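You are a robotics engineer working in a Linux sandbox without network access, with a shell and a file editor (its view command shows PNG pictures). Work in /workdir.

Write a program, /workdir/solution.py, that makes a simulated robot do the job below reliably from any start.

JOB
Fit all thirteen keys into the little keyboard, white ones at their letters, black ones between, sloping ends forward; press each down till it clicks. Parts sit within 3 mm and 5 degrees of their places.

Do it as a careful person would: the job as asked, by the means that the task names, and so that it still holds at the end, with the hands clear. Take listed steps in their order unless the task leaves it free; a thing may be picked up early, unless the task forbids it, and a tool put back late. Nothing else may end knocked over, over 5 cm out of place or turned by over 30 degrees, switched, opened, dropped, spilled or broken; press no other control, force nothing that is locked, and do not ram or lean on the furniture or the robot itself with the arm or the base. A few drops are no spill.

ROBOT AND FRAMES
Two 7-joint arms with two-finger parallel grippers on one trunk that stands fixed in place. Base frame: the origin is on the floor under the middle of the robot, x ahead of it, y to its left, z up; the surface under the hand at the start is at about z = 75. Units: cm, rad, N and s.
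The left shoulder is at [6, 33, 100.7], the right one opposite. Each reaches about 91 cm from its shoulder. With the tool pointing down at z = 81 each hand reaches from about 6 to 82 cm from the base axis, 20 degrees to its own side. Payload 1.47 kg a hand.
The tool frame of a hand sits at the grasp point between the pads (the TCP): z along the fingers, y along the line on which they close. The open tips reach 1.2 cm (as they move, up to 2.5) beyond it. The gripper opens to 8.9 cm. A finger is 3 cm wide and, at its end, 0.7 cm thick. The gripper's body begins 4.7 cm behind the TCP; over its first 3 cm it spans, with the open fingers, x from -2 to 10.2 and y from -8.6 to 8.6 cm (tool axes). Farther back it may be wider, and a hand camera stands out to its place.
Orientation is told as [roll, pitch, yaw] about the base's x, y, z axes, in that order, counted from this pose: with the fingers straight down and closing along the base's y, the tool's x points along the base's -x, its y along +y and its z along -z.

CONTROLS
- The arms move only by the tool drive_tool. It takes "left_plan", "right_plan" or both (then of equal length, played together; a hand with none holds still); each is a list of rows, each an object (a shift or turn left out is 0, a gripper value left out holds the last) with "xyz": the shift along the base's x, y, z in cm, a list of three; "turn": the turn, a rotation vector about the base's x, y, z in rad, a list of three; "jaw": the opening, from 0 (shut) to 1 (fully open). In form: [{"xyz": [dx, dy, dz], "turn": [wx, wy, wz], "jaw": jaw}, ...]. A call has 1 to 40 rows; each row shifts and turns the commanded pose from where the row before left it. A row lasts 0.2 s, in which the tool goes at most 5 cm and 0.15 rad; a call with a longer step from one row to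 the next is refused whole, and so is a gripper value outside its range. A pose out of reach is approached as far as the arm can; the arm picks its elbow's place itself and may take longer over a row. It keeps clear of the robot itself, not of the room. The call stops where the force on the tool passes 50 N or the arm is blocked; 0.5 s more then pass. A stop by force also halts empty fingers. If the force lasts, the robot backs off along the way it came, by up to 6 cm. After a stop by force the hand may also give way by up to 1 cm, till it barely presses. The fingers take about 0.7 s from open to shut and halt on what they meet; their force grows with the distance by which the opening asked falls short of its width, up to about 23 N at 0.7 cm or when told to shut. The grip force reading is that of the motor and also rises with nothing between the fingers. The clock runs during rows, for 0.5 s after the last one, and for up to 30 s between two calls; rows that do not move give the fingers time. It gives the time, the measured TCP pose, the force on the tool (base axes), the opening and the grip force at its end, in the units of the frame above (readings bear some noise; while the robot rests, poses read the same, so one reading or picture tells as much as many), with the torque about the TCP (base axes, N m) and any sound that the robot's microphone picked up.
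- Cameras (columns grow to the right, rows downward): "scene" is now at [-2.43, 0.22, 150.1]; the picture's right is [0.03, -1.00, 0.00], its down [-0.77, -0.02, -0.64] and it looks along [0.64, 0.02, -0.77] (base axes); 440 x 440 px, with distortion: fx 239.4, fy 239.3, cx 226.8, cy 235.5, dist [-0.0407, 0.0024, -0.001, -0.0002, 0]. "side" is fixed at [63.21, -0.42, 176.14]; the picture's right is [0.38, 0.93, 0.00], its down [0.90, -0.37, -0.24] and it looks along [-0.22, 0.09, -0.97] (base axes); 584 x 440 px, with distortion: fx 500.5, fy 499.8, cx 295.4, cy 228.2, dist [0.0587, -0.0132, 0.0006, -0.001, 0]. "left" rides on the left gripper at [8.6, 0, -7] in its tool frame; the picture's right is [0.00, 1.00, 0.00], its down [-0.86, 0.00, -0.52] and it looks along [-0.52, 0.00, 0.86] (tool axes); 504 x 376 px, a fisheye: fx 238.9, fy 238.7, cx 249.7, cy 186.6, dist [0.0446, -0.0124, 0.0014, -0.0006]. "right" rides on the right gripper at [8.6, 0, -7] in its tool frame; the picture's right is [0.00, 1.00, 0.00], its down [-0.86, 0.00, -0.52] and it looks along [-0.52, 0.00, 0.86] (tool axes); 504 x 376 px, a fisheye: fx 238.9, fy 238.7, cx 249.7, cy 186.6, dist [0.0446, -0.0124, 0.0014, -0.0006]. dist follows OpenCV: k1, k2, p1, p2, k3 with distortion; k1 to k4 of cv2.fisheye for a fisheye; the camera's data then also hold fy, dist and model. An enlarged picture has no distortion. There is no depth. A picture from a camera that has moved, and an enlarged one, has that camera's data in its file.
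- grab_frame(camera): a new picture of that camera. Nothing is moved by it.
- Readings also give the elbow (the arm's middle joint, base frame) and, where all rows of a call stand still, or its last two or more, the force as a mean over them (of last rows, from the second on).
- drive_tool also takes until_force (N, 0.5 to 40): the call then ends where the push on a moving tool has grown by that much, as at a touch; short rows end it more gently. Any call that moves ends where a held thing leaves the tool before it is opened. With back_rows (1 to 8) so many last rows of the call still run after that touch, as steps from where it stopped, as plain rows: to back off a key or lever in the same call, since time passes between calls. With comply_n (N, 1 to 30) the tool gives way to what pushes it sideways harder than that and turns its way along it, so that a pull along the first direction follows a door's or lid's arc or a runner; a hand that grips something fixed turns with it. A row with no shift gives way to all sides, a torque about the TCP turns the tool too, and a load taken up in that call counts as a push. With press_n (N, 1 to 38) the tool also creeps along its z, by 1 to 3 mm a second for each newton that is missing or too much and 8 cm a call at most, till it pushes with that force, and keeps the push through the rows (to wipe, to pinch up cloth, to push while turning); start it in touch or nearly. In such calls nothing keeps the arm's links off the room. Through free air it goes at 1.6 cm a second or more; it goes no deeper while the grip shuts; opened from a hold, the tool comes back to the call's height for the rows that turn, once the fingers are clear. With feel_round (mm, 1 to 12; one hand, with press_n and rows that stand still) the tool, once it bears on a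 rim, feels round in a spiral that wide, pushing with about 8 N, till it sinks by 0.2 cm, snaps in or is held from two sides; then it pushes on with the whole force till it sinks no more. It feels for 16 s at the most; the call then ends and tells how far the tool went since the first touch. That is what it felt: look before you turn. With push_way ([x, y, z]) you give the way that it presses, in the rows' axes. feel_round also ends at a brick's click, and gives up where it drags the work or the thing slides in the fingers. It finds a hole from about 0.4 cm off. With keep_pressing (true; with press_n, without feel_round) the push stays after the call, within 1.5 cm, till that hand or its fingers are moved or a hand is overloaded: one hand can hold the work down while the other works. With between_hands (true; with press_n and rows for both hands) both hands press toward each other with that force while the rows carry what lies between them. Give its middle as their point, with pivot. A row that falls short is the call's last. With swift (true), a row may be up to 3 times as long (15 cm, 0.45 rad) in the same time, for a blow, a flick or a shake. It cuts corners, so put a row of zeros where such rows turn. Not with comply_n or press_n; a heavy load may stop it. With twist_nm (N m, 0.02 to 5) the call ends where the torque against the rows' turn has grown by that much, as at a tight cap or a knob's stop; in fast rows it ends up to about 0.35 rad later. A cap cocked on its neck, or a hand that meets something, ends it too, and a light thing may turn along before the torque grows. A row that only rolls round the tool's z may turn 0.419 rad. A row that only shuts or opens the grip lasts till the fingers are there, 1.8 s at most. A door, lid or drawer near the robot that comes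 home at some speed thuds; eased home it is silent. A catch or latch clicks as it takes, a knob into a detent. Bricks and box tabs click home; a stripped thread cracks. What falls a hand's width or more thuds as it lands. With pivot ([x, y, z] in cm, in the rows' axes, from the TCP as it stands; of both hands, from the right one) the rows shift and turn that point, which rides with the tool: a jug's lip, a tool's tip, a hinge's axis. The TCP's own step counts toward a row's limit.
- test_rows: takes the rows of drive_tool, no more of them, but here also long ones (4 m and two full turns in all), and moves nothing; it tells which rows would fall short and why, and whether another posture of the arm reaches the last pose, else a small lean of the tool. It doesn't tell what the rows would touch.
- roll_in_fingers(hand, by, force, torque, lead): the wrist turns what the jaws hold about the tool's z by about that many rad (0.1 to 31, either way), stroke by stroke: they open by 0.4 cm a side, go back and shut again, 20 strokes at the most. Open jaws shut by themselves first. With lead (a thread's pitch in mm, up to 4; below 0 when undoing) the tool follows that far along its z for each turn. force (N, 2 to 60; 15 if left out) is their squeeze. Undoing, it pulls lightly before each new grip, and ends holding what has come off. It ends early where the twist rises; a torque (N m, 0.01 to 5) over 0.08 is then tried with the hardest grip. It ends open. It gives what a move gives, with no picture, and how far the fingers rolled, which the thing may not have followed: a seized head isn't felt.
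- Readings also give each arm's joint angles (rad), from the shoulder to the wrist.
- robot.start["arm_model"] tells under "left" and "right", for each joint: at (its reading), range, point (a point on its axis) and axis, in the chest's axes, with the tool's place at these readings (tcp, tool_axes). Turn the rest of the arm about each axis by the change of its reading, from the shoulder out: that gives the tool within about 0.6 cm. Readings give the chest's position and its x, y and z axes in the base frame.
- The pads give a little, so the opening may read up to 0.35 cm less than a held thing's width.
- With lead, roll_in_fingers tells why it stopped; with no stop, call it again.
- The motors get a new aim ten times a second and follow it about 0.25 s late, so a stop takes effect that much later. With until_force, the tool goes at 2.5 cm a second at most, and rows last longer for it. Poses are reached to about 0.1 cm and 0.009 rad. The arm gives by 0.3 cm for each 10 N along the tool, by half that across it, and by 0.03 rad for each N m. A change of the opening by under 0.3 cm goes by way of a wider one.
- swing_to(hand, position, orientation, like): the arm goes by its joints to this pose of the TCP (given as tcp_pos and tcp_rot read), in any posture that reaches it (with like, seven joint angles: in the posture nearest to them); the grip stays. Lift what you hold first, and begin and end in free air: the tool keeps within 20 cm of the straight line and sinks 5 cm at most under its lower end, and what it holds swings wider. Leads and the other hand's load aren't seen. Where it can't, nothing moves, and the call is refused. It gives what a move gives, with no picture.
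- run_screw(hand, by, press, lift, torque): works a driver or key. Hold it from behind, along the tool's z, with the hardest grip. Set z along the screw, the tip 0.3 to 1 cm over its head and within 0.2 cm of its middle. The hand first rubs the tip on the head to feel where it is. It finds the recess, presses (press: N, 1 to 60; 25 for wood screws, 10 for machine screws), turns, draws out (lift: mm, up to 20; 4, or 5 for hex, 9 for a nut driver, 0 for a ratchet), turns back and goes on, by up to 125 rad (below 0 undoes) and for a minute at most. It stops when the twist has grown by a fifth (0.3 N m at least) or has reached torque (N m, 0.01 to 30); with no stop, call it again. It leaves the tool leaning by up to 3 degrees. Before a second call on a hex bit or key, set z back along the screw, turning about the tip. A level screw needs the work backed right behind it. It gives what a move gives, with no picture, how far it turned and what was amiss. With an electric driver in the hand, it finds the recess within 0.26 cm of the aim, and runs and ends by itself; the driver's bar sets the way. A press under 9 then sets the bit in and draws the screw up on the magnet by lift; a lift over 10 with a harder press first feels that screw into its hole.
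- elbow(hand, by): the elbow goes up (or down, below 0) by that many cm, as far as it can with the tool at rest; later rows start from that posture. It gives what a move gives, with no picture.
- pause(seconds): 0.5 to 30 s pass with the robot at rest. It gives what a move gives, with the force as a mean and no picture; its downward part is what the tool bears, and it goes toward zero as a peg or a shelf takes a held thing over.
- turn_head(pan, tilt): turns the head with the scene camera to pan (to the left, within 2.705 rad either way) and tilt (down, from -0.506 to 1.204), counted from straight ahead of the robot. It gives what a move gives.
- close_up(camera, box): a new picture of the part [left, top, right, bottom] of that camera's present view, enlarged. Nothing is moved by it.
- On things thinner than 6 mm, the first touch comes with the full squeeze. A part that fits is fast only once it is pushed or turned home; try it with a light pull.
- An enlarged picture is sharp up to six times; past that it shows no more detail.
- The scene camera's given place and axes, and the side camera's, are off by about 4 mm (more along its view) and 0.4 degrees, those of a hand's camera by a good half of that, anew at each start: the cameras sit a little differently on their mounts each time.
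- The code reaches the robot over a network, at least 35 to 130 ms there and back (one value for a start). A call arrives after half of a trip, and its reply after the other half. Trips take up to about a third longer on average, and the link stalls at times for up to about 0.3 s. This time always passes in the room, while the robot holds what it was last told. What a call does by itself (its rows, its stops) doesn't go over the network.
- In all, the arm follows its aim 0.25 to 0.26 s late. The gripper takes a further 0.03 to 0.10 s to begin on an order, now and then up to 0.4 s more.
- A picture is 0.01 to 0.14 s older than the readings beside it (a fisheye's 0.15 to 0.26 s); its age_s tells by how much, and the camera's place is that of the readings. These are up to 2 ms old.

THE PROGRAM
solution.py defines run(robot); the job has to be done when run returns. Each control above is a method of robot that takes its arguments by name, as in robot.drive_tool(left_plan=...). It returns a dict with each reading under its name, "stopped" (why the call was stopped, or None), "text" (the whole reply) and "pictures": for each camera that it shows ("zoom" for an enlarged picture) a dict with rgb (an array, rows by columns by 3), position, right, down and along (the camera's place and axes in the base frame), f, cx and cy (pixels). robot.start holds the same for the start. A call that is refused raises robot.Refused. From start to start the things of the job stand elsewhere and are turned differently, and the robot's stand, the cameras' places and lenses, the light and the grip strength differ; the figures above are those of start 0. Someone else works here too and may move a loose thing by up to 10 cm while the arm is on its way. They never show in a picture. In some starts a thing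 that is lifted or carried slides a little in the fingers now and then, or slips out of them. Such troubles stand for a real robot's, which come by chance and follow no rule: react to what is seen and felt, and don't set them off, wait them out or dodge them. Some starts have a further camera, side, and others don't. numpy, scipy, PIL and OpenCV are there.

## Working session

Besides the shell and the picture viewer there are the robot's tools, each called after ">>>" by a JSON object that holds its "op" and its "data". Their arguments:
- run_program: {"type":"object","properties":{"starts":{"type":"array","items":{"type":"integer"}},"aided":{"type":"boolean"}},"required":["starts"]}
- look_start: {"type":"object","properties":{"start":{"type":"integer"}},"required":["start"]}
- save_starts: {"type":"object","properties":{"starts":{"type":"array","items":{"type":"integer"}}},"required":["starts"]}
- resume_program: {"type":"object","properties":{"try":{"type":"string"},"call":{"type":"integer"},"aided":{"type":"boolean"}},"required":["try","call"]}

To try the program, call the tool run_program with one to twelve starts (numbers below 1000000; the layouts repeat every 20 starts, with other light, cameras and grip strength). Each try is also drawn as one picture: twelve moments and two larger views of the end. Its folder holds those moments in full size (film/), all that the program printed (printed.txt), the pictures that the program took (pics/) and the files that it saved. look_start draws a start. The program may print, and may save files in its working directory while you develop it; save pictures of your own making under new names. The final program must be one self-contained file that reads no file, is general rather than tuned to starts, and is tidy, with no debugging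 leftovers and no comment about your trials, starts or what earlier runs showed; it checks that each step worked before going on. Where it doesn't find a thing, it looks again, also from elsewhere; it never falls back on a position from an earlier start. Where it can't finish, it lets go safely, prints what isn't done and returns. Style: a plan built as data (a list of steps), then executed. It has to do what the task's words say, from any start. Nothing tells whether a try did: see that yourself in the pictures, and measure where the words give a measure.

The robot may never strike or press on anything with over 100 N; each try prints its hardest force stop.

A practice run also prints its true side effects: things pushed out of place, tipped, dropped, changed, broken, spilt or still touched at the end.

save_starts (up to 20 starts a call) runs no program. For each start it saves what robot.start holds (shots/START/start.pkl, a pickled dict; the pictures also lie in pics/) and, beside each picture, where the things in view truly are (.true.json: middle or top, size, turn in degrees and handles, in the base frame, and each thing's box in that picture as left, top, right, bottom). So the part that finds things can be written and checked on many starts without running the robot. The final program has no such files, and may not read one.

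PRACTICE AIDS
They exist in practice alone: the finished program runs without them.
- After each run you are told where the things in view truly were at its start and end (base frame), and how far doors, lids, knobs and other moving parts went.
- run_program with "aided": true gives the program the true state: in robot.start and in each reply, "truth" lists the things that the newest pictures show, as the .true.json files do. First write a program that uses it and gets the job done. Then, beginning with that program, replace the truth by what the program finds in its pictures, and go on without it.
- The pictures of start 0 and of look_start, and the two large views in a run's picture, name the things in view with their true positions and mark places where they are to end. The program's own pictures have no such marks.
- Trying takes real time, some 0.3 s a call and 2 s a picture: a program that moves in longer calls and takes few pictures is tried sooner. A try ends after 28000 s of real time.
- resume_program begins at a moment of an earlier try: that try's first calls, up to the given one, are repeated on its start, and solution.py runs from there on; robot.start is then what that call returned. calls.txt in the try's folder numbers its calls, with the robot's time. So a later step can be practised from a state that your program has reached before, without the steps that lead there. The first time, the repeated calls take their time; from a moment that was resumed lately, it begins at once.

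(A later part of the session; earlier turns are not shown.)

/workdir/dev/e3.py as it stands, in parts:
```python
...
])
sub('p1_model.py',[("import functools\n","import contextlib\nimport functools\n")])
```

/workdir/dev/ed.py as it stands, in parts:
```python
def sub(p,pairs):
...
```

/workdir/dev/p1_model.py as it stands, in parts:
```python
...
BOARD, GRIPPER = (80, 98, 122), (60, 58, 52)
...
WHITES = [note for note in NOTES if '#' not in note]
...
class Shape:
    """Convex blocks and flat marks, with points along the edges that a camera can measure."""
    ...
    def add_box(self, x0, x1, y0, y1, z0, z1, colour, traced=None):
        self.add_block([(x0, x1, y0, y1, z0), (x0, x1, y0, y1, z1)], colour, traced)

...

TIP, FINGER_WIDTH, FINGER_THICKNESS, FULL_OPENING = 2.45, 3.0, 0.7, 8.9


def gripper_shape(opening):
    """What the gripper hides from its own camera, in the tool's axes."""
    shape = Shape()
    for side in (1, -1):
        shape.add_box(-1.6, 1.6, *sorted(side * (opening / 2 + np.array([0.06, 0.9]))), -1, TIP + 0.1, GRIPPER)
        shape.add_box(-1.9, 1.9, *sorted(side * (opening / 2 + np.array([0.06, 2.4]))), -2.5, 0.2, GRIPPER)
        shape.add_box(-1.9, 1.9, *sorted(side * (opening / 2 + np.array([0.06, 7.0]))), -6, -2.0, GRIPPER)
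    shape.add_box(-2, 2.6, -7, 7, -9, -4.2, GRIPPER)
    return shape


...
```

```bash
cd /workdir/dev; cat p2_view.py p3_spot.py devhook.py
```

```text
# ----------------------------------------------------------------------------------------- seeing

class View:
    """A picture with its camera; `mount` corrects the camera's given place."""

    def __init__(self, picture, mount=np.eye(4), clutter=()):
        self.rgb = picture['rgb'].astype(np.float32)
        axes = np.array([picture['right'], picture['down'], picture['along']], float).T
        self.given = pose(picture['position'], Rotation.from_matrix(axes).as_rotvec())
        self.camera = self.given @ mount
        self.focal = np.array([picture['f'], picture.get('fy', picture['f'])])
        self.centre = np.array([picture['cx'], picture['cy']])
        self.lens = picture.get('dist')
        self.fisheye = picture.get('model') == 'fisheye'
        self.clutter = list(clutter)         # (shape, pose) of the camera's own gripper

    def project(self, points, camera=None):
        camera = self.camera if camera is None else camera
        local = (points - camera[:3, 3]) @ camera[:3, :3]
        radius = np.hypot(local[..., 0], local[..., 1]) + 1e-9
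        angle = np.arctan2(radius, local[..., 2])
        if self.fisheye:
            spread = angle * np.polyval([*self.lens[::-1], 1], angle ** 2)
        else:
            spread = np.tan(np.minimum(angle, 1.4))
            if self.lens is not None:
                spread = spread * np.polyval([self.lens[1], self.lens[0], 1], np.minimum(spread, 1.6) ** 2)
        return local[..., :2] * (spread / radius)[..., None] * self.focal + self.centre

    def shows(self, pixels, margin):
        inside = ((pixels >= margin) & (pixels <= np.array(self.rgb.shape[1::-1]) - 1 - margin)).all(-1)
        if self.fisheye:
            inside &= np.linalg.norm((pixels - self.centre) / self.focal, axis=-1) < 1.05
        return inside

    def sample(self, pixels):
        pixels = pixels.astype(np.float32)
        return cv2.remap(self.rgb, pixels[..., 0], pixels[..., 1], cv2.INTER_LINEAR, borderMode=cv2.BORDER_REPLICATE)

    def ground(self):
        """The colour of the board: a lit one from the bluest part of the picture."""
        colours = cv2.blur(self.rgb, (3, 3))[::2, ::2]
        blueness = tints(colours)[..., 2]
        return np.percentile(colours[blueness >= np.percentile(blueness, 85)], 80, axis=0)

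    def tints_over_board(self, colours):
        return (tints(colours) - tints(self.ground[None, None])).transpose(2, 0, 1)

    def bare_board(self):
        return self.tints_over_board(cv2.blur(self.rgb, (3, 3)))[2] > -0.25

    def crisp_edges(self):
        """Per pixel, how clear a sharp edge is there, times cosine and sine of twice its normal's angle.

        The soft rims of shadows and of highlights drop out.
        """
        root = np.sqrt(self.rgb + 20)
        detail = cv2.GaussianBlur(root, (0, 0), 0.7) - cv2.GaussianBlur(root, (0, 0), 2.0)
        dx, dy = (cv2.Sobel(detail, -1, *order, scale=1 / 8) for order in ((1, 0), (0, 1)))
        tensor = cv2.GaussianBlur(np.dstack([(dx * dx - dy * dy).sum(2), 2 * (dx * dy).sum(2)]), (0, 0), 1.2)
        strength = np.linalg.norm(tensor, axis=2, keepdims=True) ** 0.5 + 1e-6
        return tensor / (strength * (strength + 0.25))

    def rectified(self, frame, bounds, step):
        """The plane z = 0 of a frame as from above (like Shape.plan_view), and where it is in view."""
        x0, x1, y0, y1 = bounds
        x, y = np.meshgrid(x0 + step * (np.arange(round((x1 - x0) / step)) + 0.5),
                           y0 + step * (np.arange(round((y1 - y0) / step)) + 0.5))
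        pixels = self.project(carry(frame, np.stack([x, y, 0 * x], -1)))
        return self.sample(pixels), self.shows(pixels, 0)

    def outline(self, shape, placed, others, camera, creases=False):
        """The edge points of a shape that should show, clear of what stands before or behind them."""
        eye = carry(inverse(placed), camera[:3, 3])
        sight = shape.edges[:, 0] - eye
        near, far = ((unit(sight) * shape.edges[:, k]).sum(1) for k in (2, 3))
        chosen = np.flatnonzero((near < 0) & (far >= (near - 1e-9 if creases else 0)))
        chosen = chosen[self.shows(self.project(carry(placed, shape.edges[chosen, 0]), camera), 5)]
        count, owners = len(chosen), shape.owners[chosen]
        distance = np.linalg.norm(sight[chosen], axis=1)
        ahead = sight[chosen] / distance[:, None]
        aside = unit(np.cross(ahead, shape.edges[chosen, 1])) * 2.5 / self.focal[0]
        rays = np.r_[ahead - aside, ahead + aside] @ placed[:3, :3].T
        scene = [(shape, placed), *others, *self.clutter]
        depths = np.hstack([part.depths(carry(inverse(at), camera[:3, 3]), rays @ at[:3, :3]) for part, at in scene])
        colours = np.vstack([part.colours for part, _ in scene])
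        inner, outer = depths[:count], depths[count:]
        solid = np.flatnonzero(owners >= 0)
        inner[solid, owners[solid]] = outer[solid, owners[solid]] = np.inf
        hidden = np.minimum(inner.min(1), outer.min(1)) < distance - 0.4
        blends = np.isfinite(outer.min(1)) & (colours[outer.argmin(1)] == colours[owners]).all(1) & (owners >= 0)
        return chosen[~hidden & ~blends]

    def find_edges(self, shape, chosen, placed, camera, reach):
        """Search across each edge, `reach` cm to either side: pixels, normals and contrast found."""
        points = carry(placed, shape.edges[chosen, 0])
        pixels = self.project(points, camera)
        along = unit(self.project(points + 0.01 * shape.edges[chosen, 1] @ placed[:3, :3].T, camera) - pixels)
        normals = np.c_[-along[:, 1], along[:, 0]]
        span = np.maximum(reach * self.focal[0] / np.linalg.norm(points - camera[:3, 3], axis=1), 1.5)
        steps = np.arange(-np.ceil(span.max()) - 2, np.ceil(span.max()) + 2.25, 0.5)
        across = pixels[:, None] + steps[:, None] * normals[:, None]
        profiles = sum(self.sample(across + shift * along[:, None]) for shift in (-1, 0, 1)) / 3
        inner, outer, steps = profiles[:, :-4], profiles[:, 4:], steps[2:-2]
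        rise = shape.signs[chosen, None, None] * (inner - outer)
        strength = (rise / ((inner + outer) / 2 + 40) ** 0.5).max(2)
        favoured = strength * np.maximum(1 - 0.5 * (steps / span[:, None]) ** 2, 0) * (np.abs(steps) <= span[:, None])
        near = np.clip(favoured.argmax(1), 2, len(steps) - 3)[:, None] + np.arange(-2, 3)
        peak = np.maximum(np.take_along_axis(strength, near, 1), 0)
        weights = (peak - peak.min(1, keepdims=True)) + 1e-6
        offsets = (weights * steps[near]).sum(1) / weights.sum(1)
        return pixels + offsets[:, None] * normals, normals, peak[:, 2]


MIN_EDGE = 0.45


def adjust(views, shape, arrange, spread, reaches, others=()):
    """Fit parameters, zero at first and expected within `spread`, so that a shape matches the views.

    arrange(x, view) gives the poses of the camera and of the shape. Returns the parameters and
    the support: the share of the shape's visible edges that the pictures bear out.
    """
    spread = np.array(spread, float)
    x = np.zeros(len(spread))
    for reach in reaches:
        matches, expected = [], 0
        for view in views:
            camera, placed = arrange(x, view)
            chosen = view.outline(shape, placed, others, camera)
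            expected += len(chosen)
            if len(chosen):
                pixels, normals, contrast = view.find_edges(shape, chosen, placed, camera, reach)
                sharp = contrast > MIN_EDGE
                matches.append((view, shape.edges[chosen[sharp], 0], pixels[sharp], normals[sharp]))
        if expected < 15:
            return x, 0.0

        def misses(x):
            parts = []
            for view, points, pixels, normals in matches:
                camera, placed = arrange(x, view)
                parts.append(((view.project(carry(placed, points), camera) - pixels) * normals).sum(1))
            return np.concatenate(parts)

        miss = misses(x)
        slopes = np.array([misses(x + step) - miss for step in np.diag(spread * 1e-3)]).T * 1e3
        change = np.zeros(len(x))
        for tolerance in np.geomspace(max(20 * reach, 1), max(4 * reach, 0.7), 6):
            weights = 1 / (1 + ((miss + slopes @ change) / tolerance) ** 2)
            weighted = slopes.T * weights
            change = -np.linalg.solve(weighted @ slopes + np.eye(len(x)), weighted @ miss + x / spread)
        x = x + change * spread
    allowed = np.concatenate([np.full(len(points), max(1.2, view.focal[0] / 250)) for view, points, _, _ in matches])
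    return x, float((np.abs(misses(x)) < allowed).sum() / expected)


def refine(views, shape, guess, spread, reaches, others=()):
    """Fit a shape's pose; `spread` is the doubt in shift and turn about its middle, in its axes."""
    middle = pose(middle_of(shape))
    free = np.flatnonzero(spread)

    def moved(x):
        full = np.zeros(6)
        full[free] = x
        return guess @ middle @ pose(full[:3], full[3:]) @ inverse(middle)

    x, support = adjust(views, shape, lambda x, view: (view.camera, moved(x)), np.array(spread)[free], reaches, others)
    return moved(x), support


def sweep(views, shape, frame, inside, spans, step, others=(), creases=False):
    """Shift and turn a frame, with a shape at a pose inside it, over a grid within six half `spans`.

    Returns how clear the shape's edges are at the best, and the frame there. Half of that is for
    the edges along the shape, and half for those across it at the end where they are the fainter.
    """
    steps = [step] * 3 + [step / 5] * 3
    grid = np.stack(np.meshgrid(*(np.linspace(-span, span, 2 * round(span / size) + 1)
                                  for span, size in zip(spans, steps))), -1).reshape(-1, 6)
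    turns = Rotation.from_rotvec(grid[:, 3:]).as_matrix()
    sums, lengths = np.zeros((len(grid), 3)), np.zeros(3)
    for view in views:
        chosen = view.outline(shape, frame @ inside, others, view.camera, creases)
        points, tangents = shape.edges[chosen[shape.owners[chosen] >= 0], :2].transpose(1, 0, 2)
        if len(points):
            along = np.subtract(*(view.project(carry(frame @ inside, points + k * tangents)) for k in (0.01, 0)))
            angle = 2 * np.arctan2(along[:, 1], along[:, 0])
            moved = carry(inside, points) @ turns.transpose(0, 2, 1) + grid[:, None, :3]
            pixels = view.project(carry(frame, moved)).astype(np.float32)
            edges = cv2.remap(view.crisp_edges, pixels, None, cv2.INTER_LINEAR)
            groups = np.where(np.abs(tangents[:, 1]) > 0.9, 0, 1 + (points[:, 1] > middle_of(shape)[1]))
            weights = np.eye(3)[groups] * np.linalg.norm(along, axis=1, keepdims=True)
            sums += np.maximum(-edges[..., 0] * np.cos(angle) - edges[..., 1] * np.sin(angle), 0) @ weights
            lengths += weights.sum(0)
    if not lengths[0] or not lengths[1:].any():
        return 0.0, frame
    means = (sums / np.maximum(lengths, 1e-9))[:, lengths > 0]
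    clarity = (means[:, 0] + means[:, 1:].min(1)) / 2
    best = grid[clarity.argmax()]
    return clarity.max(), frame @ pose(best[:3], best[3:])


def tints(rgb):
    """Brightness and two colour contrasts, all unchanged by exposure."""
    red, green, blue = np.log(rgb + 12).transpose(2, 0, 1)
    return np.dstack([(red + green + blue) / 3, 2.5 * (red - green), 1.5 * (blue - (red + green) / 2)])


def turned_frames(frame, radius, step, angles):
    """For each angle: a frame turned about z, and the warp of a square plan view into it."""
    middle = radius / step - 0.5
    for angle in angles:
        yield frame @ level(0, 0, 0, angle), cv2.getRotationMatrix2D((middle, middle), np.degrees(angle), 1)


def spot_keyboard(view, shape, around, radius):
    """The best match of the keyboard's plan view within `radius` of a point on the board."""
    step, (left, right, front, back) = 0.35, CASE_OUTLINE
    bounds = (left - 1, right + 1, front - 1, back + 1)
    template = cv2.GaussianBlur(tints(shape.plan_view(bounds, step, BOARD)), (0, 0), 0.8)
    radius = step * round((radius + 13) / step)
    frame = pose(np.add(around, (0, 0, 2.4)))
    picture, shown = view.rectified(frame, (-radius, radius, -radius, radius), step)
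    picture[~shown] = picture[shown].mean(0) if shown.any() else 0
    picture = cv2.GaussianBlur(tints(picture), (0, 0), 0.6)
    best = (0.0, frame)
    for turned, warp in turned_frames(frame, radius, step, np.radians(np.arange(0, 360, 3))):
        image = cv2.warpAffine(picture, warp, picture.shape[:2], borderMode=cv2.BORDER_REFLECT)
        _, score, _, (column, row) = cv2.minMaxLoc(cv2.matchTemplate(image, template, cv2.TM_CCOEFF_NORMED))
        if score > best[0]:
            best = (score, turned @ pose((column * step - radius - bounds[0], row * step - radius - bounds[2], -2.4)))
    return best


def footprint(corners, placed):
    return cv2.convexHull(carry(placed, corners)[:, :2].astype(np.float32))


def rectangle(placed, x0, x1, y0, y1):
    return carry(placed, [(x0, y0, 0), (x1, y0, 0), (x1, y1, 0), (x0, y1, 0)])[:, :2].astype(np.float32)


def depth_inside(polygon, point):
    """How far a point lies inside a polygon; below zero outside."""
    return cv2.pointPolygonTest(polygon, (float(point[0]), float(point[1])), True)


def overlap(first, second):
    return cv2.intersectConvexConvex(first, second)[0]


def height_under(area, things, floor):
    """The height of the highest thing that reaches into an area."""
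    return max([floor] + [carry(at, block)[:, 2].max() for thing, at in things for block in thing.blocks
                          if overlap(footprint(block, at), area)])


def room_below(shape, placed, things, floor):
    """How far a shape can come down from a pose before it meets one of the things or the floor."""
    return min(carry(placed, block)[:, 2].min() - height_under(footprint(block, placed), things, floor)
               for block in shape.blocks)


def board_points(view, frame):
    """Points of the board-coloured area that reaches near the middle of a frame."""
    step, radius = 0.5, 60
    picture, shown = view.rectified(frame, (-radius, radius, -radius, radius), step)
    light, *hues = np.abs(view.tints_over_board(picture))
    labels, _ = ndimage.label(ndimage.binary_opening(shown & (light < 0.6) & (np.hypot(*hues) < 0.25), np.ones((3, 3))))
    near = slice(int((radius - 16) / step), int((radius + 16) / step))
    rows, columns = np.nonzero((labels > 0) & np.isin(labels, labels[near, near]))
    return carry(frame, np.c_[(columns + 0.5) * step - radius, (rows + 0.5) * step - radius, 0 * rows])[:, :2]


def expected_tones(view, frame, radius, step, known):
    """Where in a square plan view the known things may look dark, and where light."""
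    eye, layers = carry(inverse(frame), view.camera[:3, 3]), []
    for shape, placed in known + view.clutter:
        for block, colour in zip(shape.blocks, shape.colours):
            corners = carry(inverse(frame) @ placed, block)
            corners, light = corners[np.argsort(corners[:, 2])], int(colour.min() > 100)
            layers += [(corners[-1, 2], corners, (1, light))] + [(corners[-1, 2] + 0.1, corners[-4:], (0, 1))] * light
    tones = np.zeros((round(2 * radius / step),) * 2 + (2,), np.uint8)
    for height, corners, tone in sorted(layers, key=lambda layer: layer[0]):
        if height < eye[2] - 1:
            seen_at = eye[:2] + (corners[:, :2] - eye[:2]) * eye[2] / (eye[2] - corners[:, 2:])
            cv2.fillConvexPoly(tones, cv2.convexHull(np.round((seen_at + radius) / step - 0.5).astype(np.int32)), tone)
    return tones.transpose(2, 0, 1)


def spot_bars(view, frame, radius, known):
    """Colourless bars in the plane of a frame that the known things do not explain, the clearest first.

    Each is its clearness and a level frame with y along it.
    """
    step = 0.25
    picture, shown = view.rectified(frame, (-radius, radius, -radius, radius), step)
    picture = cv2.medianBlur(picture, 3)
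    warmth = np.log(picture[..., 0] + 12) - np.log(picture[..., 2] + 12)
    value = np.clip(np.minimum(warmth, 0.42 - warmth), -0.4, 0.1)
    dark, light = (ndimage.binary_dilation(mask) for mask in expected_tones(view, frame, radius, step, known))
    brightness = picture.min(2) / view.ground[0]
    value[~shown | dark & (brightness < 1.5) | light & (brightness > 0.8)] = np.log((view.ground[0] + 12) / (view.ground[2] + 12))
    value = ndimage.grey_opening(value, (3, 3))
    angles = np.radians(np.arange(0, 180, 3))
    scores = []
    for _, warp in turned_frames(frame, radius, step, angles):
        core = cv2.GaussianBlur(cv2.warpAffine(value, warp, value.shape, borderMode=cv2.BORDER_REPLICATE), (0, 0), 1.3)
        flanks = [np.min([np.roll(core, side * gap, 1) for gap in (6, 8, 10, 13)], 0) for side in (1, -1)]
        bar = cv2.blur(np.sqrt(np.maximum(core - np.maximum(*flanks), 0)), (1, 37))
        scores.append(cv2.warpAffine(bar, warp, value.shape, flags=cv2.INTER_LINEAR | cv2.WARP_INVERSE_MAP))
    best, which = np.max(scores, 0), np.argmax(scores, 0)
    rows, columns = np.nonzero((best == ndimage.maximum_filter(best, 9)) & (best > 0.3))
    return [(best[row, column], frame @ level((column + 0.5) * step - radius, (row + 0.5) * step - radius, 0,
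                                              angles[which[row, column]]))
            for row, column in sorted(zip(rows, columns), key=lambda at: -best[at])]


def has_colour(view, note, placed):
    """Whether the middle line of a key at a pose is coloured like that key, and not like the board or wood."""
    line = middle_of(KEY_SHAPES[note]) * np.linspace((1, 0.1, 1), (1, 1.9, 1), 30) * (0, 1, 1)
    light, red, blue = np.median(view.tints_over_board(view.sample(view.project(carry(placed, line))[None])), (1, 2))
    return blue < -0.12 and (light > -0.25 and red < 1.0 if note in WHITES else light < 0.55 and red < 0.87)


def stands_out(view, note, placed):
    """How much more of the board shows round a key at a pose than within its outline, from 0 to 1."""
    inside = np.zeros(view.rgb.shape[:2], np.uint8)
    cv2.fillConvexPoly(inside, cv2.convexHull(view.project(carry(placed, KEY_SHAPES[note].corners)).astype(np.int32)), 1)
    around = cv2.dilate(inside, np.ones((21, 21))) > inside
    return max(view.bare_board[around].mean() - view.bare_board[inside > 0].mean(), 0) if around.any() else 0


def letter_score(views, note, placed):
    """How well a white key's letter shows in the view that faces it best; a half where none faces it."""
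    step, slack, x, y = 0.05, 0.2, HEAD_X[note] - LANE_X[note], KEY_LETTER_Y
    facing = [unit(carry(inverse(placed), view.camera[:3, 3]) - (x, y, 1.8))[2] for view in views]
    if max(facing) < 0.3:
        return 0.5
    bounds = np.array([x - 0.7, x + 0.7, y - 0.8, y + 0.8])
    template = cv2.GaussianBlur(KEY_SHAPES[note].plan_view(bounds, step, BOARD)[..., 0], (0, 0), 0.8)
    picture, _ = views[np.argmax(facing)].rectified(placed @ pose((0, 0, 1.8)), bounds + (-slack, slack) * 2, step)
    return cv2.matchTemplate(picture[..., 0], template, cv2.TM_CCOEFF_NORMED).max()


def match_key(views, note, face, bar, others):
    """Fit a key that rests with one face up to a bar, whichever way round is better: score and pose."""
    fits, rest = [], resting(note, face)
    for frame in (bar, bar @ level(0, 0, 0, np.pi)):
        for spans, step in (((1.5, 0, 0, 0, 0, 0.24), 0.1), ((0, 3.5, 0, 0, 0, 0), 0.05), ((0.15, 0.15, 0, 0, 0, 0.02), 0.05)):
            score, frame = sweep(views, KEY_SHAPES[note], frame, rest, spans, step, others, note in BLACKS)
        if note in WHITES:
            score += 0.3 * letter_score(views, note, frame @ rest) - 0.3
        else:
            score += 0.2 * stands_out(views[0], note, frame @ rest) - 0.04
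        fits.append((score * has_colour(views[0], note, frame @ rest), frame @ rest))
    return max(fits, key=lambda fit: fit[0])


MIN_SCORE, SURE_SCORE = 0.34, 0.42


def identify(views, notes, bar, others):
    """Which of the notes' keys may lie at a bar: for each its score and pose, the likeliest first."""
    def fit(note):
        return max((match_key(views, note, face, bar, others) for face in range(4)), key=lambda fit: fit[0])

    fits, blacks = {note: fit(note) for note in notes if note in WHITES}, [note for note in notes if note in BLACKS]
    if blacks and all(score < MIN_SCORE for score, _ in fits.values()):
        fits = dict.fromkeys(blacks, fit(blacks[0]))
    return dict(sorted(((note, fit) for note, fit in fits.items() if fit[0] > MIN_SCORE), key=lambda item: -item[1][0]))


def match_creases(view, gripped):
    """A black key's pose in the fingers, from the lines across it; most often it sits as it was gripped."""
    step, pivot = 0.025, np.array([4.5, 1.7])
    _, eye_y, eye_z = carry(inverse(gripped), view.camera[:3, 3])
    line = view.rectified(gripped @ pose((0, 0, 2.9)), (-0.3, 0.3, -4, 13), step)[0].mean(1)
    rise = np.linalg.norm(np.gradient(line, axis=0), axis=1) / np.sqrt(line.mean(1) + 40)
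    rise = ndimage.gaussian_filter1d(ndimage.maximum_filter1d(rise, 3), 1.0)
    shift, lift, pitch = np.meshgrid(np.linspace(-0.8, 0.8, 65), np.linspace(-0.9, 0.1, 21), np.linspace(-0.2, 0.2, 81))
    strength = -sum(weight * np.log1p((change / usual) ** 2)
                    for change, usual, weight in ((shift, 0.15, 0.05), (lift, 0.1, 0.03), (pitch, 0.01, 0.03)))
    for y, z in [(0, 0), (0.03, 1.72), (0.5, 2.9), (9.02, 2.9)] - pivot:
        y, z = pivot[0] + shift + y - z * pitch, pivot[1] + lift + z + y * pitch
        seen_at = eye_y + (y - eye_y) * (eye_z - 2.9) / (eye_z - z)
        strength += np.interp((seen_at + 4) / step - 0.5, np.arange(len(rise)), rise / (rise + 0.8)) / 4
    shift, lift, pitch = (change.flat[strength.argmax()] for change in (shift, lift, pitch))
    return gripped @ pose((0, pivot[0] + shift, pivot[1] + lift), (pitch, 0, 0)) @ pose((0, *-pivot))


# ---- development hooks (not part of the final program)
import pickle as _pk, time as _tm, sys as _sys, traceback as _tb
np.set_printoptions(precision=2, suppress=True, linewidth=200)
_T0 = _tm.time(); _CAP = 4200
_LOG = open('log.txt', 'w'); _S = {'job': None, 'n': 0, 't': 0, 'calls': 0}
def _log(*a): print(f"[{_S['calls']:3d} {_S['t']:5.1f}]", *a, file=_LOG, flush=True)
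def _p6(T): return np.r_[T[:3, 3], 100 * Rotation.from_matrix(T[:3, :3]).as_rotvec()]
def _caller(k=2):
    names = []; f = _sys._getframe(k)
    while f and len(names) < 3:
        if not f.f_code.co_name.startswith(('_', '<')): names.append(f.f_code.co_name)
        f = f.f_back
    return '<'.join(names)
class _Rec:
    def __init__(s, r): s._r = r; s.start = r.start; s.Refused = r.Refused
    def __getattr__(s, name):
        def _call(**kw):
            if _tm.time() - _T0 > _CAP: raise TimeoutError('cap')
            rep = getattr(s._r, name)(**kw); _S['calls'] += 1
            if 'time' in rep: _S['t'] = rep['time']
            if name in ('grab_frame', 'close_up'):
                j = _S['job']; _S['n'] += 1; h = j.hands.get(kw['camera'])
                st = dict(pic=list(rep['pictures'].values())[0], where=_caller(), keyboard=j.keyboard, seated=set(j.seated), loose=dict(j.loose), board=j.board, hand=kw['camera'])
                if h: st.update(tool=h.tool, opening=h.opening, mount=h.mount, note=h.grip and h.grip.note, hold=h.hold, first_hold=h.first_hold)
                st['truth'] = rep.get('truth')
                _pk.dump(st, open(f"v{_S['n']:03d}.pkl", 'wb')); _log('  pic', _S['n'], kw.get('box', ''), st['where'])
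            elif name == 'test_rows': _log('  test', rep['text'][:200])
            else:
                for h in ('left', 'right'):
                    if h + '_plan' in kw or kw.get('hand') == h:
                        ex = [l[:90] for l in rep['text'].split('\n') if l and not l.startswith(('time', 'left_', 'right_', 'chest', 'head ', 'left joints allow', 'right joints allow'))]
                        _log(' ', h[0], _caller(3), len(kw.get(h + '_plan', [])), rep[h + '_tcp_pos'], rep[h + '_tcp_rot'], 'F', rep[h + '_wrist_force'], 'T', rep[h + '_wrist_torque'], 'w', rep[h + '_gripper_width'], 'q', np.round(rep[h + '_joint angles'], 1)[[0, 1, 2, 6]], *ex)
            return rep
        return _call
_refine, _identify, _init, _run = refine, identify, Job.__init__, run
def refine(views, shape, guess, *a, **k):
    T, s = _refine(views, shape, guess, *a, **k); c = _caller()
    _log('  fit', c, 'body' if len(shape.planes) > 3 else 'key', round(s, 2), _p6(inverse(guess) @ T))
    return T, s
def identify(views, notes, bar, others):
    r = _identify(views, notes, bar, others)
    _log('  ident', _caller()[:10], _p6(bar)[[0, 1, 5]], [(n, round(float(s), 2), face_up(T)) for n, (s, T) in list(r.items())[:2]], [_p6(bar_of(n, T, 0))[[0, 1, 5]] for n, (s, T) in list(r.items())[:1]])
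    return r
_match_creases = match_creases
def match_creases(view, placed):
    c = pose((0, 4.5, 1.7)); T = _match_creases(view, placed); _log('  creases', _caller(), _p6(inverse(placed @ c) @ T @ c)[1:4]); return T
def _truth(job):
    if 'truth' not in job.robot.start: return []
    t = job.robot._r.grab_frame(camera='scene')['truth']; t = t['things'] if isinstance(t, dict) else t; kb = job.keyboard
    def _in(x): p = carry(inverse(kb), x['centre']); return abs(p[0]) < 9 and (abs(p[1] - 7) < .4 and abs(p[2] - 3) < .2 or abs(p[1] - 9.5) < .4 and abs(p[2] - 3.55) < .2) and x['tilt'] < 2
    return [x for x in t if 'centre' in x and 'piano' in x['name'] and not _in(x)]
def _odd(job):
    return [(x['name'][:5], carry(inverse(job.keyboard), x['centre']).round(1).tolist(), x['yaw'], x['tilt']) for x in _truth(job) if x['tilt'] > 1 or x['foot_top_z'][0] > job.floor + 0.3]
def _logged(name, show):
    f = getattr(Job, name)
    def _w(job, *a):
        _log('>' + name.upper(), *show(job, *a)); r = f(job, *a); _log('<' + name.upper(), r if isinstance(r, (bool, np.bool_)) else ''); return r
    setattr(Job, name, _w)
_logged('retrieve', lambda j, bar, l: (_p6(bar)[[0, 1, 5]], [(x['name'][:5], carry(inverse(bar), x['centre']).round(1).tolist(), round(float(wrapped(2 * (np.radians(x['yaw']) - _p6(bar)[5] / 100)) / 2), 2), x['tilt']) for x in _truth(j) if np.linalg.norm(x['centre'][:2] - bar[:2, 3]) < 6]))
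_salvage = Job.salvage
def _salvage2(j, missing, thorough): _log('>SALVAGE', thorough, missing); return _salvage(j, missing, thorough)
Job.salvage = _salvage2
_logged('shove', lambda j, h, bar, l, top, th: (_p6(bar)[[0, 1, 5]], round(top - j.floor, 1)))
_logged('turn_over', lambda j, h, n, f: (n, f))
for _n in ('touch', 'grab'): _logged(_n, lambda *a: ())
_fetch = Job.fetch
def _fetch2(s, note): _log('FETCH', note); return _fetch(s, note)
Job.fetch = _fetch2
def _init2(s, robot): _init(s, robot); _S['job'] = s
Job.__init__ = _init2
def _wrap(action):
    def _w(job, *a):
        _log('STEP', action.__name__)
        try: action(job, *a)
        except (Trouble, job.robot.Refused) as e:
            _log('TROUBLE', e)
            if 'truth' in job.robot.start and job.keyboard is not None: job.robot.pause(seconds=1.0); _log('TRUTH', _odd(job))
            raise
        if action.__name__ == 'fit_next' and 'truth' in job.robot.start and _S.get('odd'): _log('TRUTH', _odd(job))
        if action.__name__ == 'feel_height': _log('floor', job.floor)
        if action.__name__ == 'calibrate': _log('mount', _p6(job.hands[a[0]].mount), 'kb', carry(job.keyboard, (0, 8.5, 0)))
        if action.__name__ == 'take_stock': _log({n: _p6(bar_of(n, T, 0))[[0, 1, 5]].round(1).tolist() for n, T in job.loose.items()})
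    _w.__name__ = action.__name__
    return _w
PLAN = [(_wrap(a), *r) for a, *r in PLAN]
def run(robot):
    t = _tm.time()
    try: _run(_Rec(robot))
    except Exception: _tb.print_exc(file=_sys.stdout)
    print('robot time', _S['t'], 'calls', _S['calls'], 'pics', _S['n'], 'real', round(_tm.time() - t), 'cpu', round(_tm.process_time()))
```

>>> {"op": "run_program", "data": {"starts": [0], "aided": true}}

```text
start 0: the program ran to its end; ended at 222 s after 92 calls; force stops 0; side effects: none; picture: runs/014_start0/film.png
truly, at the start (base frame, cm): little keyboard middle [49.8, 3.0, 77.8], turned -90.0 degrees; long piano key middle [43.6, -24.0, 76.7], turned -86.0 degrees; long piano key middle [43.6, 24.5, 76.7], turned -93.0 degrees; long piano key middle [43.6, -13.0, 76.7], turned -88.0 degrees; long piano key middle [45.2, 35.7, 76.7], turned 96.0 degrees; long piano key middle [43.6, -29.5, 76.7], turned -92.0 degrees; long piano key middle [43.6, 19.0, 76.7], turned -92.0 degrees; long piano key middle [43.6, 30.0, 76.7], turned -89.0 degrees; long piano key middle [43.6, -18.5, 76.7], turned -93.0 degrees; short piano key middle [58.5, 30.0, 77.2], turned -85.0 degrees; short piano key middle [58.5, -14.5, 77.2], turned -94.0 degrees; short piano key middle [58.5, 20.5, 77.2], turned -96.0 degrees; short piano key middle [58.5, -19.5, 77.2], turned -87.0 degrees; short piano key middle [58.5, -24.5, 77.2], turned -92.0 degrees; work board middle [49.3, 3.0, 75.4], turned -90.0 degrees; tumbler middle [76.0, -25.0, 79.6], turned -90.0 degrees
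truly, at the end (base frame, cm): little keyboard middle [49.8, 3.0, 77.8], turned -90.0 degrees; long piano key middle [43.6, -24.0, 76.7], turned -86.0 degrees; long piano key middle [43.6, 24.5, 76.7], turned -93.0 degrees; long piano key middle [43.6, -13.0, 76.7], turned -88.0 degrees; long piano key middle [45.2, 35.7, 76.7], turned 96.0 degrees; long piano key middle [43.6, -29.5, 76.7], turned -92.0 degrees; long piano key middle [43.6, 19.0, 76.7], turned -92.0 degrees; long piano key middle [43.6, 30.0, 76.7], turned -89.0 degrees; long piano key middle [43.6, -18.5, 76.7], turned -93.0 degrees; short piano key middle [58.5, 30.0, 77.2], turned -85.0 degrees; short piano key middle [58.5, -14.5, 77.2], turned -94.0 degrees; short piano key middle [58.5, 20.5, 77.2], turned -96.0 degrees; short piano key middle [58.5, -19.5, 77.2], turned -87.0 degrees; short piano key middle [58.5, -24.5, 77.2], turned -92.0 degrees; work board middle [49.3, 3.0, 75.4], turned -90.0 degrees; tumbler middle [76.0, -25.0, 79.6], turned -90.0 degrees
truly, parts that move: top c key turns from 0 (shut) to 3 (open) degrees: -0 at the start, -0 to -0 on the way, -0 at the end; highest b key turns from 0 (shut) to 3 (open) degrees: -0 at the start, -0 to -0 on the way, -0 at the end
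l 0.0 0.8 47: [-2.5 -0.   2.5 -2.4]>[-0.4  0.   0.4 -2.3] 54: [ 0.6  0.  -0.6 -2.4]>[-0.1  0.3  0.2 -2.3] 40: [ 0.5  0.  -0.5 -2.4]>[ 0.1 -0.2 -0.1 -2.3]
l -0.3 0.8 47: [-0.8  0.   0.5 -2.3]>[-0.4  0.   0.1 -2.3] 54: [-0.7  0.   0.4 -2.3]>[-0.4  0.3  0.1 -2.3] 40: [-0.8  0.   0.5 -2.3]>[-0.1 -0.2 -0.2 -2.3]
l 0.1 0.8 47: [ 0.6  0.  -0.5 -2.4]>[ 0.2  0.  -0.1 -2.3] 54: [ 0.6  0.  -0.6 -2.4]>[-0.1  0.3  0.2 -2.3] 40: [ 0.5  0.  -0.4 -2.4]>[ 0.3 -0.2 -0.2 -2.3]
l 0.8 3.0 47: [ 2.8 -0.1 -2.  -0.1]>[ 0.7  0.   0.1 -0.1] 54: [ 2.8 -0.1 -2.  -0.1]>[ 0.6  0.3  0.2 -0.1] 40: [ 2.8 -0.1 -2.  -0.1]>[ 1.  -0.2 -0.2 -0.1]
l 0.5 1.5 47: [ 1.   0.  -0.5 -1.7]>[ 0.5  0.  -0.  -1.6] 54: [ 1.   0.  -0.5 -1.7]>[ 0.3  0.3  0.2 -1.6] 40: [ 1.2  0.  -0.7 -1.7]>[ 0.5 -0.2 -0.  -1.6]
r 0.0 0.8 47: [-2.5 -0.   2.5 -2.4]>[-0.4  0.   0.4 -2.3] 54: [ 0.4  0.  -0.4 -2.4]>[-0.2  0.3  0.2 -2.3] 40: [ 0.4  0.  -0.4 -2.4]>[ 0.1 -0.2 -0.1 -2.3]
r -0.3 0.8 47: [-0.7  0.   0.4 -2.3]>[-0.7  0.   0.4 -2.3] 54: [-0.8  0.   0.5 -2.3]>[-0.4  0.3  0.1 -2.3] 40: [-0.9  0.   0.6 -2.3]>[-0.1 -0.2 -0.2 -2.3]
r 0.1 0.8 47: [ 0.6  0.  -0.5 -2.4]>[ 0.2  0.  -0.1 -2.3] 54: [ 0.5  0.  -0.4 -2.4]>[-0.1  0.3  0.2 -2.3] 40: [ 0.6  0.  -0.5 -2.4]>[ 0.3 -0.2 -0.2 -2.3]
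r 0.8 3.0 47: [ 2.8 -0.1 -2.  -0.1]>[ 0.7  0.   0.1 -0.1] 54: [ 2.8 -0.1 -1.9 -0.1]>[ 0.6  0.3  0.2 -0.1] 40: [ 2.8 -0.1 -2.  -0.1]>[ 1.  -0.2 -0.2 -0.1]
r 0.5 1.5 47: [ 0.9  0.  -0.4 -1.6]>[ 0.5  0.  -0.  -1.6] 54: [ 1.1  0.  -0.6 -1.7]>[ 0.3  0.3  0.2 -1.6] 40: [ 1.   0.  -0.5 -1.7]>[ 0.5 -0.2 -0.  -1.6]
```

```bash
cd /workdir; ls runs | tail -50 | tr '\n' ' '; grep -h -B2 -A2 "unwind" runs/013_start84/log.txt 2>/dev/null | cut -c1-230 | head -50; ls runs/013_start84 | head -20
```

```text
002_start1 003_start0 004_start0 005_start0 006_start0 007_start1 007_start2 007_start3 007_start5 008_start24 008_start25 008_start26 008_start27 008_start28 008_start29 008_start31 008_start32 008_start33 008_start35 008_start37 008_start39 009_start25 010_start40 010_start46 011_start59 011_start60 012_start61 012_start62 012_start64 012_start65 012_start71 012_start76 013_start81 013_start82 013_start84 013_start85 013_start87 013_start88 013_start91 013_start96 014_start0 [367 667.2]   r move<rise<travel 3 [53.71, 1.78, 84.85] [-0.003, -0.002, -0.002] F [-0.2, 0.2, -0.6] T [0.01, -0.02, -0.01] w 0.03 q [-2.  -0.6  2.5 -2.8]
[368 669.8]   r move<travel<inspect 12 [50.37, -33.41, 84.55] [-0.021, -0.005, -0.061] F [0.5, -0.2, 1.1] T [-0.03, 0.02, -0.01] w 3.43 q [-3.1 -0.1  3.1 -3.1] right hand out of reach, approached as far as the arm can: row 9 (row 
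[369 671.6]   r move<unwind<travel 6 [50.4, -33.22, 93.76] [-0.021, -0.007, -0.061] F [-0.2, 0.1, -0.2] T [0.0, 0.0, -0.01] w 3.43 q [-2.7  0.1  2.8 -3. ]
[370 674.0]   r move<unwind<travel 9 [53.01, -33.41, 93.71] [-0.006, 0.005, -0.812] F [-0.3, -0.3, 0.5] T [-0.01, -0.02, -0.01] w 3.43 q [-2.7 -0.   2.6 -2.4]
[371 677.4]   r travel<inspect<fetch 0 [52.97, -33.43, 93.67] [-0.002, -0.002, -0.81] F [0.1, -0.2, -0.3] T [0.01, 0.04, 0.02] w 3.43 q [-3.1 -0.   3.1 -2.3]
[372 679.2]   r move<travel<inspect 9 [50.47, -38.09, 86.16] [-0.009, -0.002, -0.197] F [0.3, -0.7, -0.4] T [-0.01, 0.0, -0.01] w 3.43 q [-3.  -0.1  2.9 -3.1] right hand out of reach, approached as far as the arm can: row 6 (row 6
[372 679.2] TROUBLE the hand did not get to its place
[373 680.7] TRUTH []
[374 681.9]   r move<unwind<travel 3 [50.41, -38.18, 93.66] [-0.009, -0.003, -0.197] F [0.0, -0.7, 0.0] T [0.0, 0.01, 0.02] w 3.43 q [-3.   0.   2.9 -3. ]
[375 684.3]   r move<unwind<travel 9 [52.76, -38.42, 93.63] [-0.002, 0.003, -0.916] F [-0.4, -0.1, 0.7] T [0.01, 0.01, 0.0] w 3.43 q [-2.6 -0.1  2.5 -2.4]
[376 687.5]   r travel<view_of<overview 0 [52.71, -38.34, 93.6] [0.005, 0.002, -0.914] F [-0.2, 0.6, 0.4] T [0.02, 0.02, 0.0] w 3.43 q [-0.4  0.   0.3 -2.3]
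[377 692.3]   r move<travel<view_of 21 [47.72, -6.96, 99.48] [-0.007, 0.215, -3.14] F [-0.6, 0.6, -0.4] T [0.0, -0.03, 0.0] w 0.02 q [-0.2 -0.1  0.8  0.6]
--
[595 1000.9] >SALVAGE True ['G#']
[596 1005.3]   r move<travel<view_of 22 [53.65, -42.18, 98.52] [0.003, 0.22, -2.862] F [0.5, -0.4, -1.1] T [0.04, -0.06, -0.01] w 0.02 q [-0.6 -0.1  0.4 -0.6] heard: thud stopped in row 4 (right hand): the held thing left the tool
[597 1006.2]   r move<unwind<travel 2 [53.69, -42.16, 98.61] [0.005, 0.221, -2.861] F [-0.3, 0.3, -0.1] T [-0.02, 0.02, 0.02] w 0.02 q [-0.6 -0.1  0.4 -0.6]
[598 1008.4]   r move<unwind<travel 8 [52.08, -41.93, 93.69] [-0.002, 0.002, -2.471] F [0.4, 0.1, 0.4] T [0.0, -0.03, 0.01] w 0.02 q [-0.6  0.   0.4 -0.9]
[599 1009.3]   r travel<view_of<overview 0 [52.11, -41.92, 93.5] [-0.002, 0.002, -2.471] F [0.1, -0.1, -0.4] T [0.03, 0.0, 0.02] w 0.02 q [-0.6  0.   0.4 -0.9]
[600 1013.7]   r move<travel<view_of 19 [56.34, -44.6, 92.44] [0.003, 0.214, -0.489] F [-0.1, -0.1, 0.9] T [0.01, 0.0, 0.02] w 0.02 q [-0.6  0.4  0.4 -2.8]
calls.txt
film
film.png
log.txt
pics
printed.txt
solution.py
v001.pkl
v002.pkl
v003.pkl
v004.pkl
v005.pkl
v006.pkl
v007.pkl
v008.pkl
v009.pkl
v010.pkl
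v011.pkl
v012.pkl
v013.pkl
```

```bash
cd /workdir/dev; cat ed.py; cat > fix3.py <<'EOF'
from ed import sub
sub('p3_spot.py', [("(light > -0.25 and red < 1.0 if note in WHITES else light < 0.55 and red < 0.87)", "(light > -0.25 and red < 1.0 if note in WHITES else red < 0.87)")])
sub('p1_model.py', [(('def gripper_shape(opening):', '    shape.add_box(-2, 2.6, -7, 7, -9, -4.2, GRIPPER)'), '''def gripper_shape(opening):
    """The fingers and the front of the gripper's body, in the tool's axes."""
    shape = Shape()
    for side, (half, thickness, back, end) in itertools.product((1, -1), (
            (1.6, 0.8, -1, TIP + 0.1), (1.6, 1.25, -1, TIP - 0.7), (1.9, 2.4, -2.5, 0.2), (1.9, 7.0, -6, -2.0))):
        shape.add_box(-half, half, *sorted(side * (opening / 2 + np.array([0.06, thickness]))), back, end, GRIPPER)
'''), ("TIP, FINGER_WIDTH, FINGER_THICKNESS, FULL_OPENING = 2.45, 3.0, 0.7, 8.9", "TIP, FINGER_WIDTH, FULL_OPENING = 2.45, 3.0, 8.9")])
EOF
grep -n FINGER_THICKNESS p*.py
```

```text
def sub(p,pairs):
    s=open(p).read()
    for a,b in pairs:
        if isinstance(a,tuple):
            assert s.count(a[0])==1,(p,a[0],s.count(a[0]))
            i=s.index(a[0]); j=s.index(a[1],i) if a[1] else len(s); s=s[:i]+b+s[j:]
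        else:
            assert s.count(a)==1,(p,a,s.count(a)); s=s.replace(a,b)
    open(p,'w').write(s)
p1_model.py:220:TIP, FINGER_WIDTH, FINGER_THICKNESS, FULL_OPENING = 2.45, 3.0, 0.7, 8.9
```

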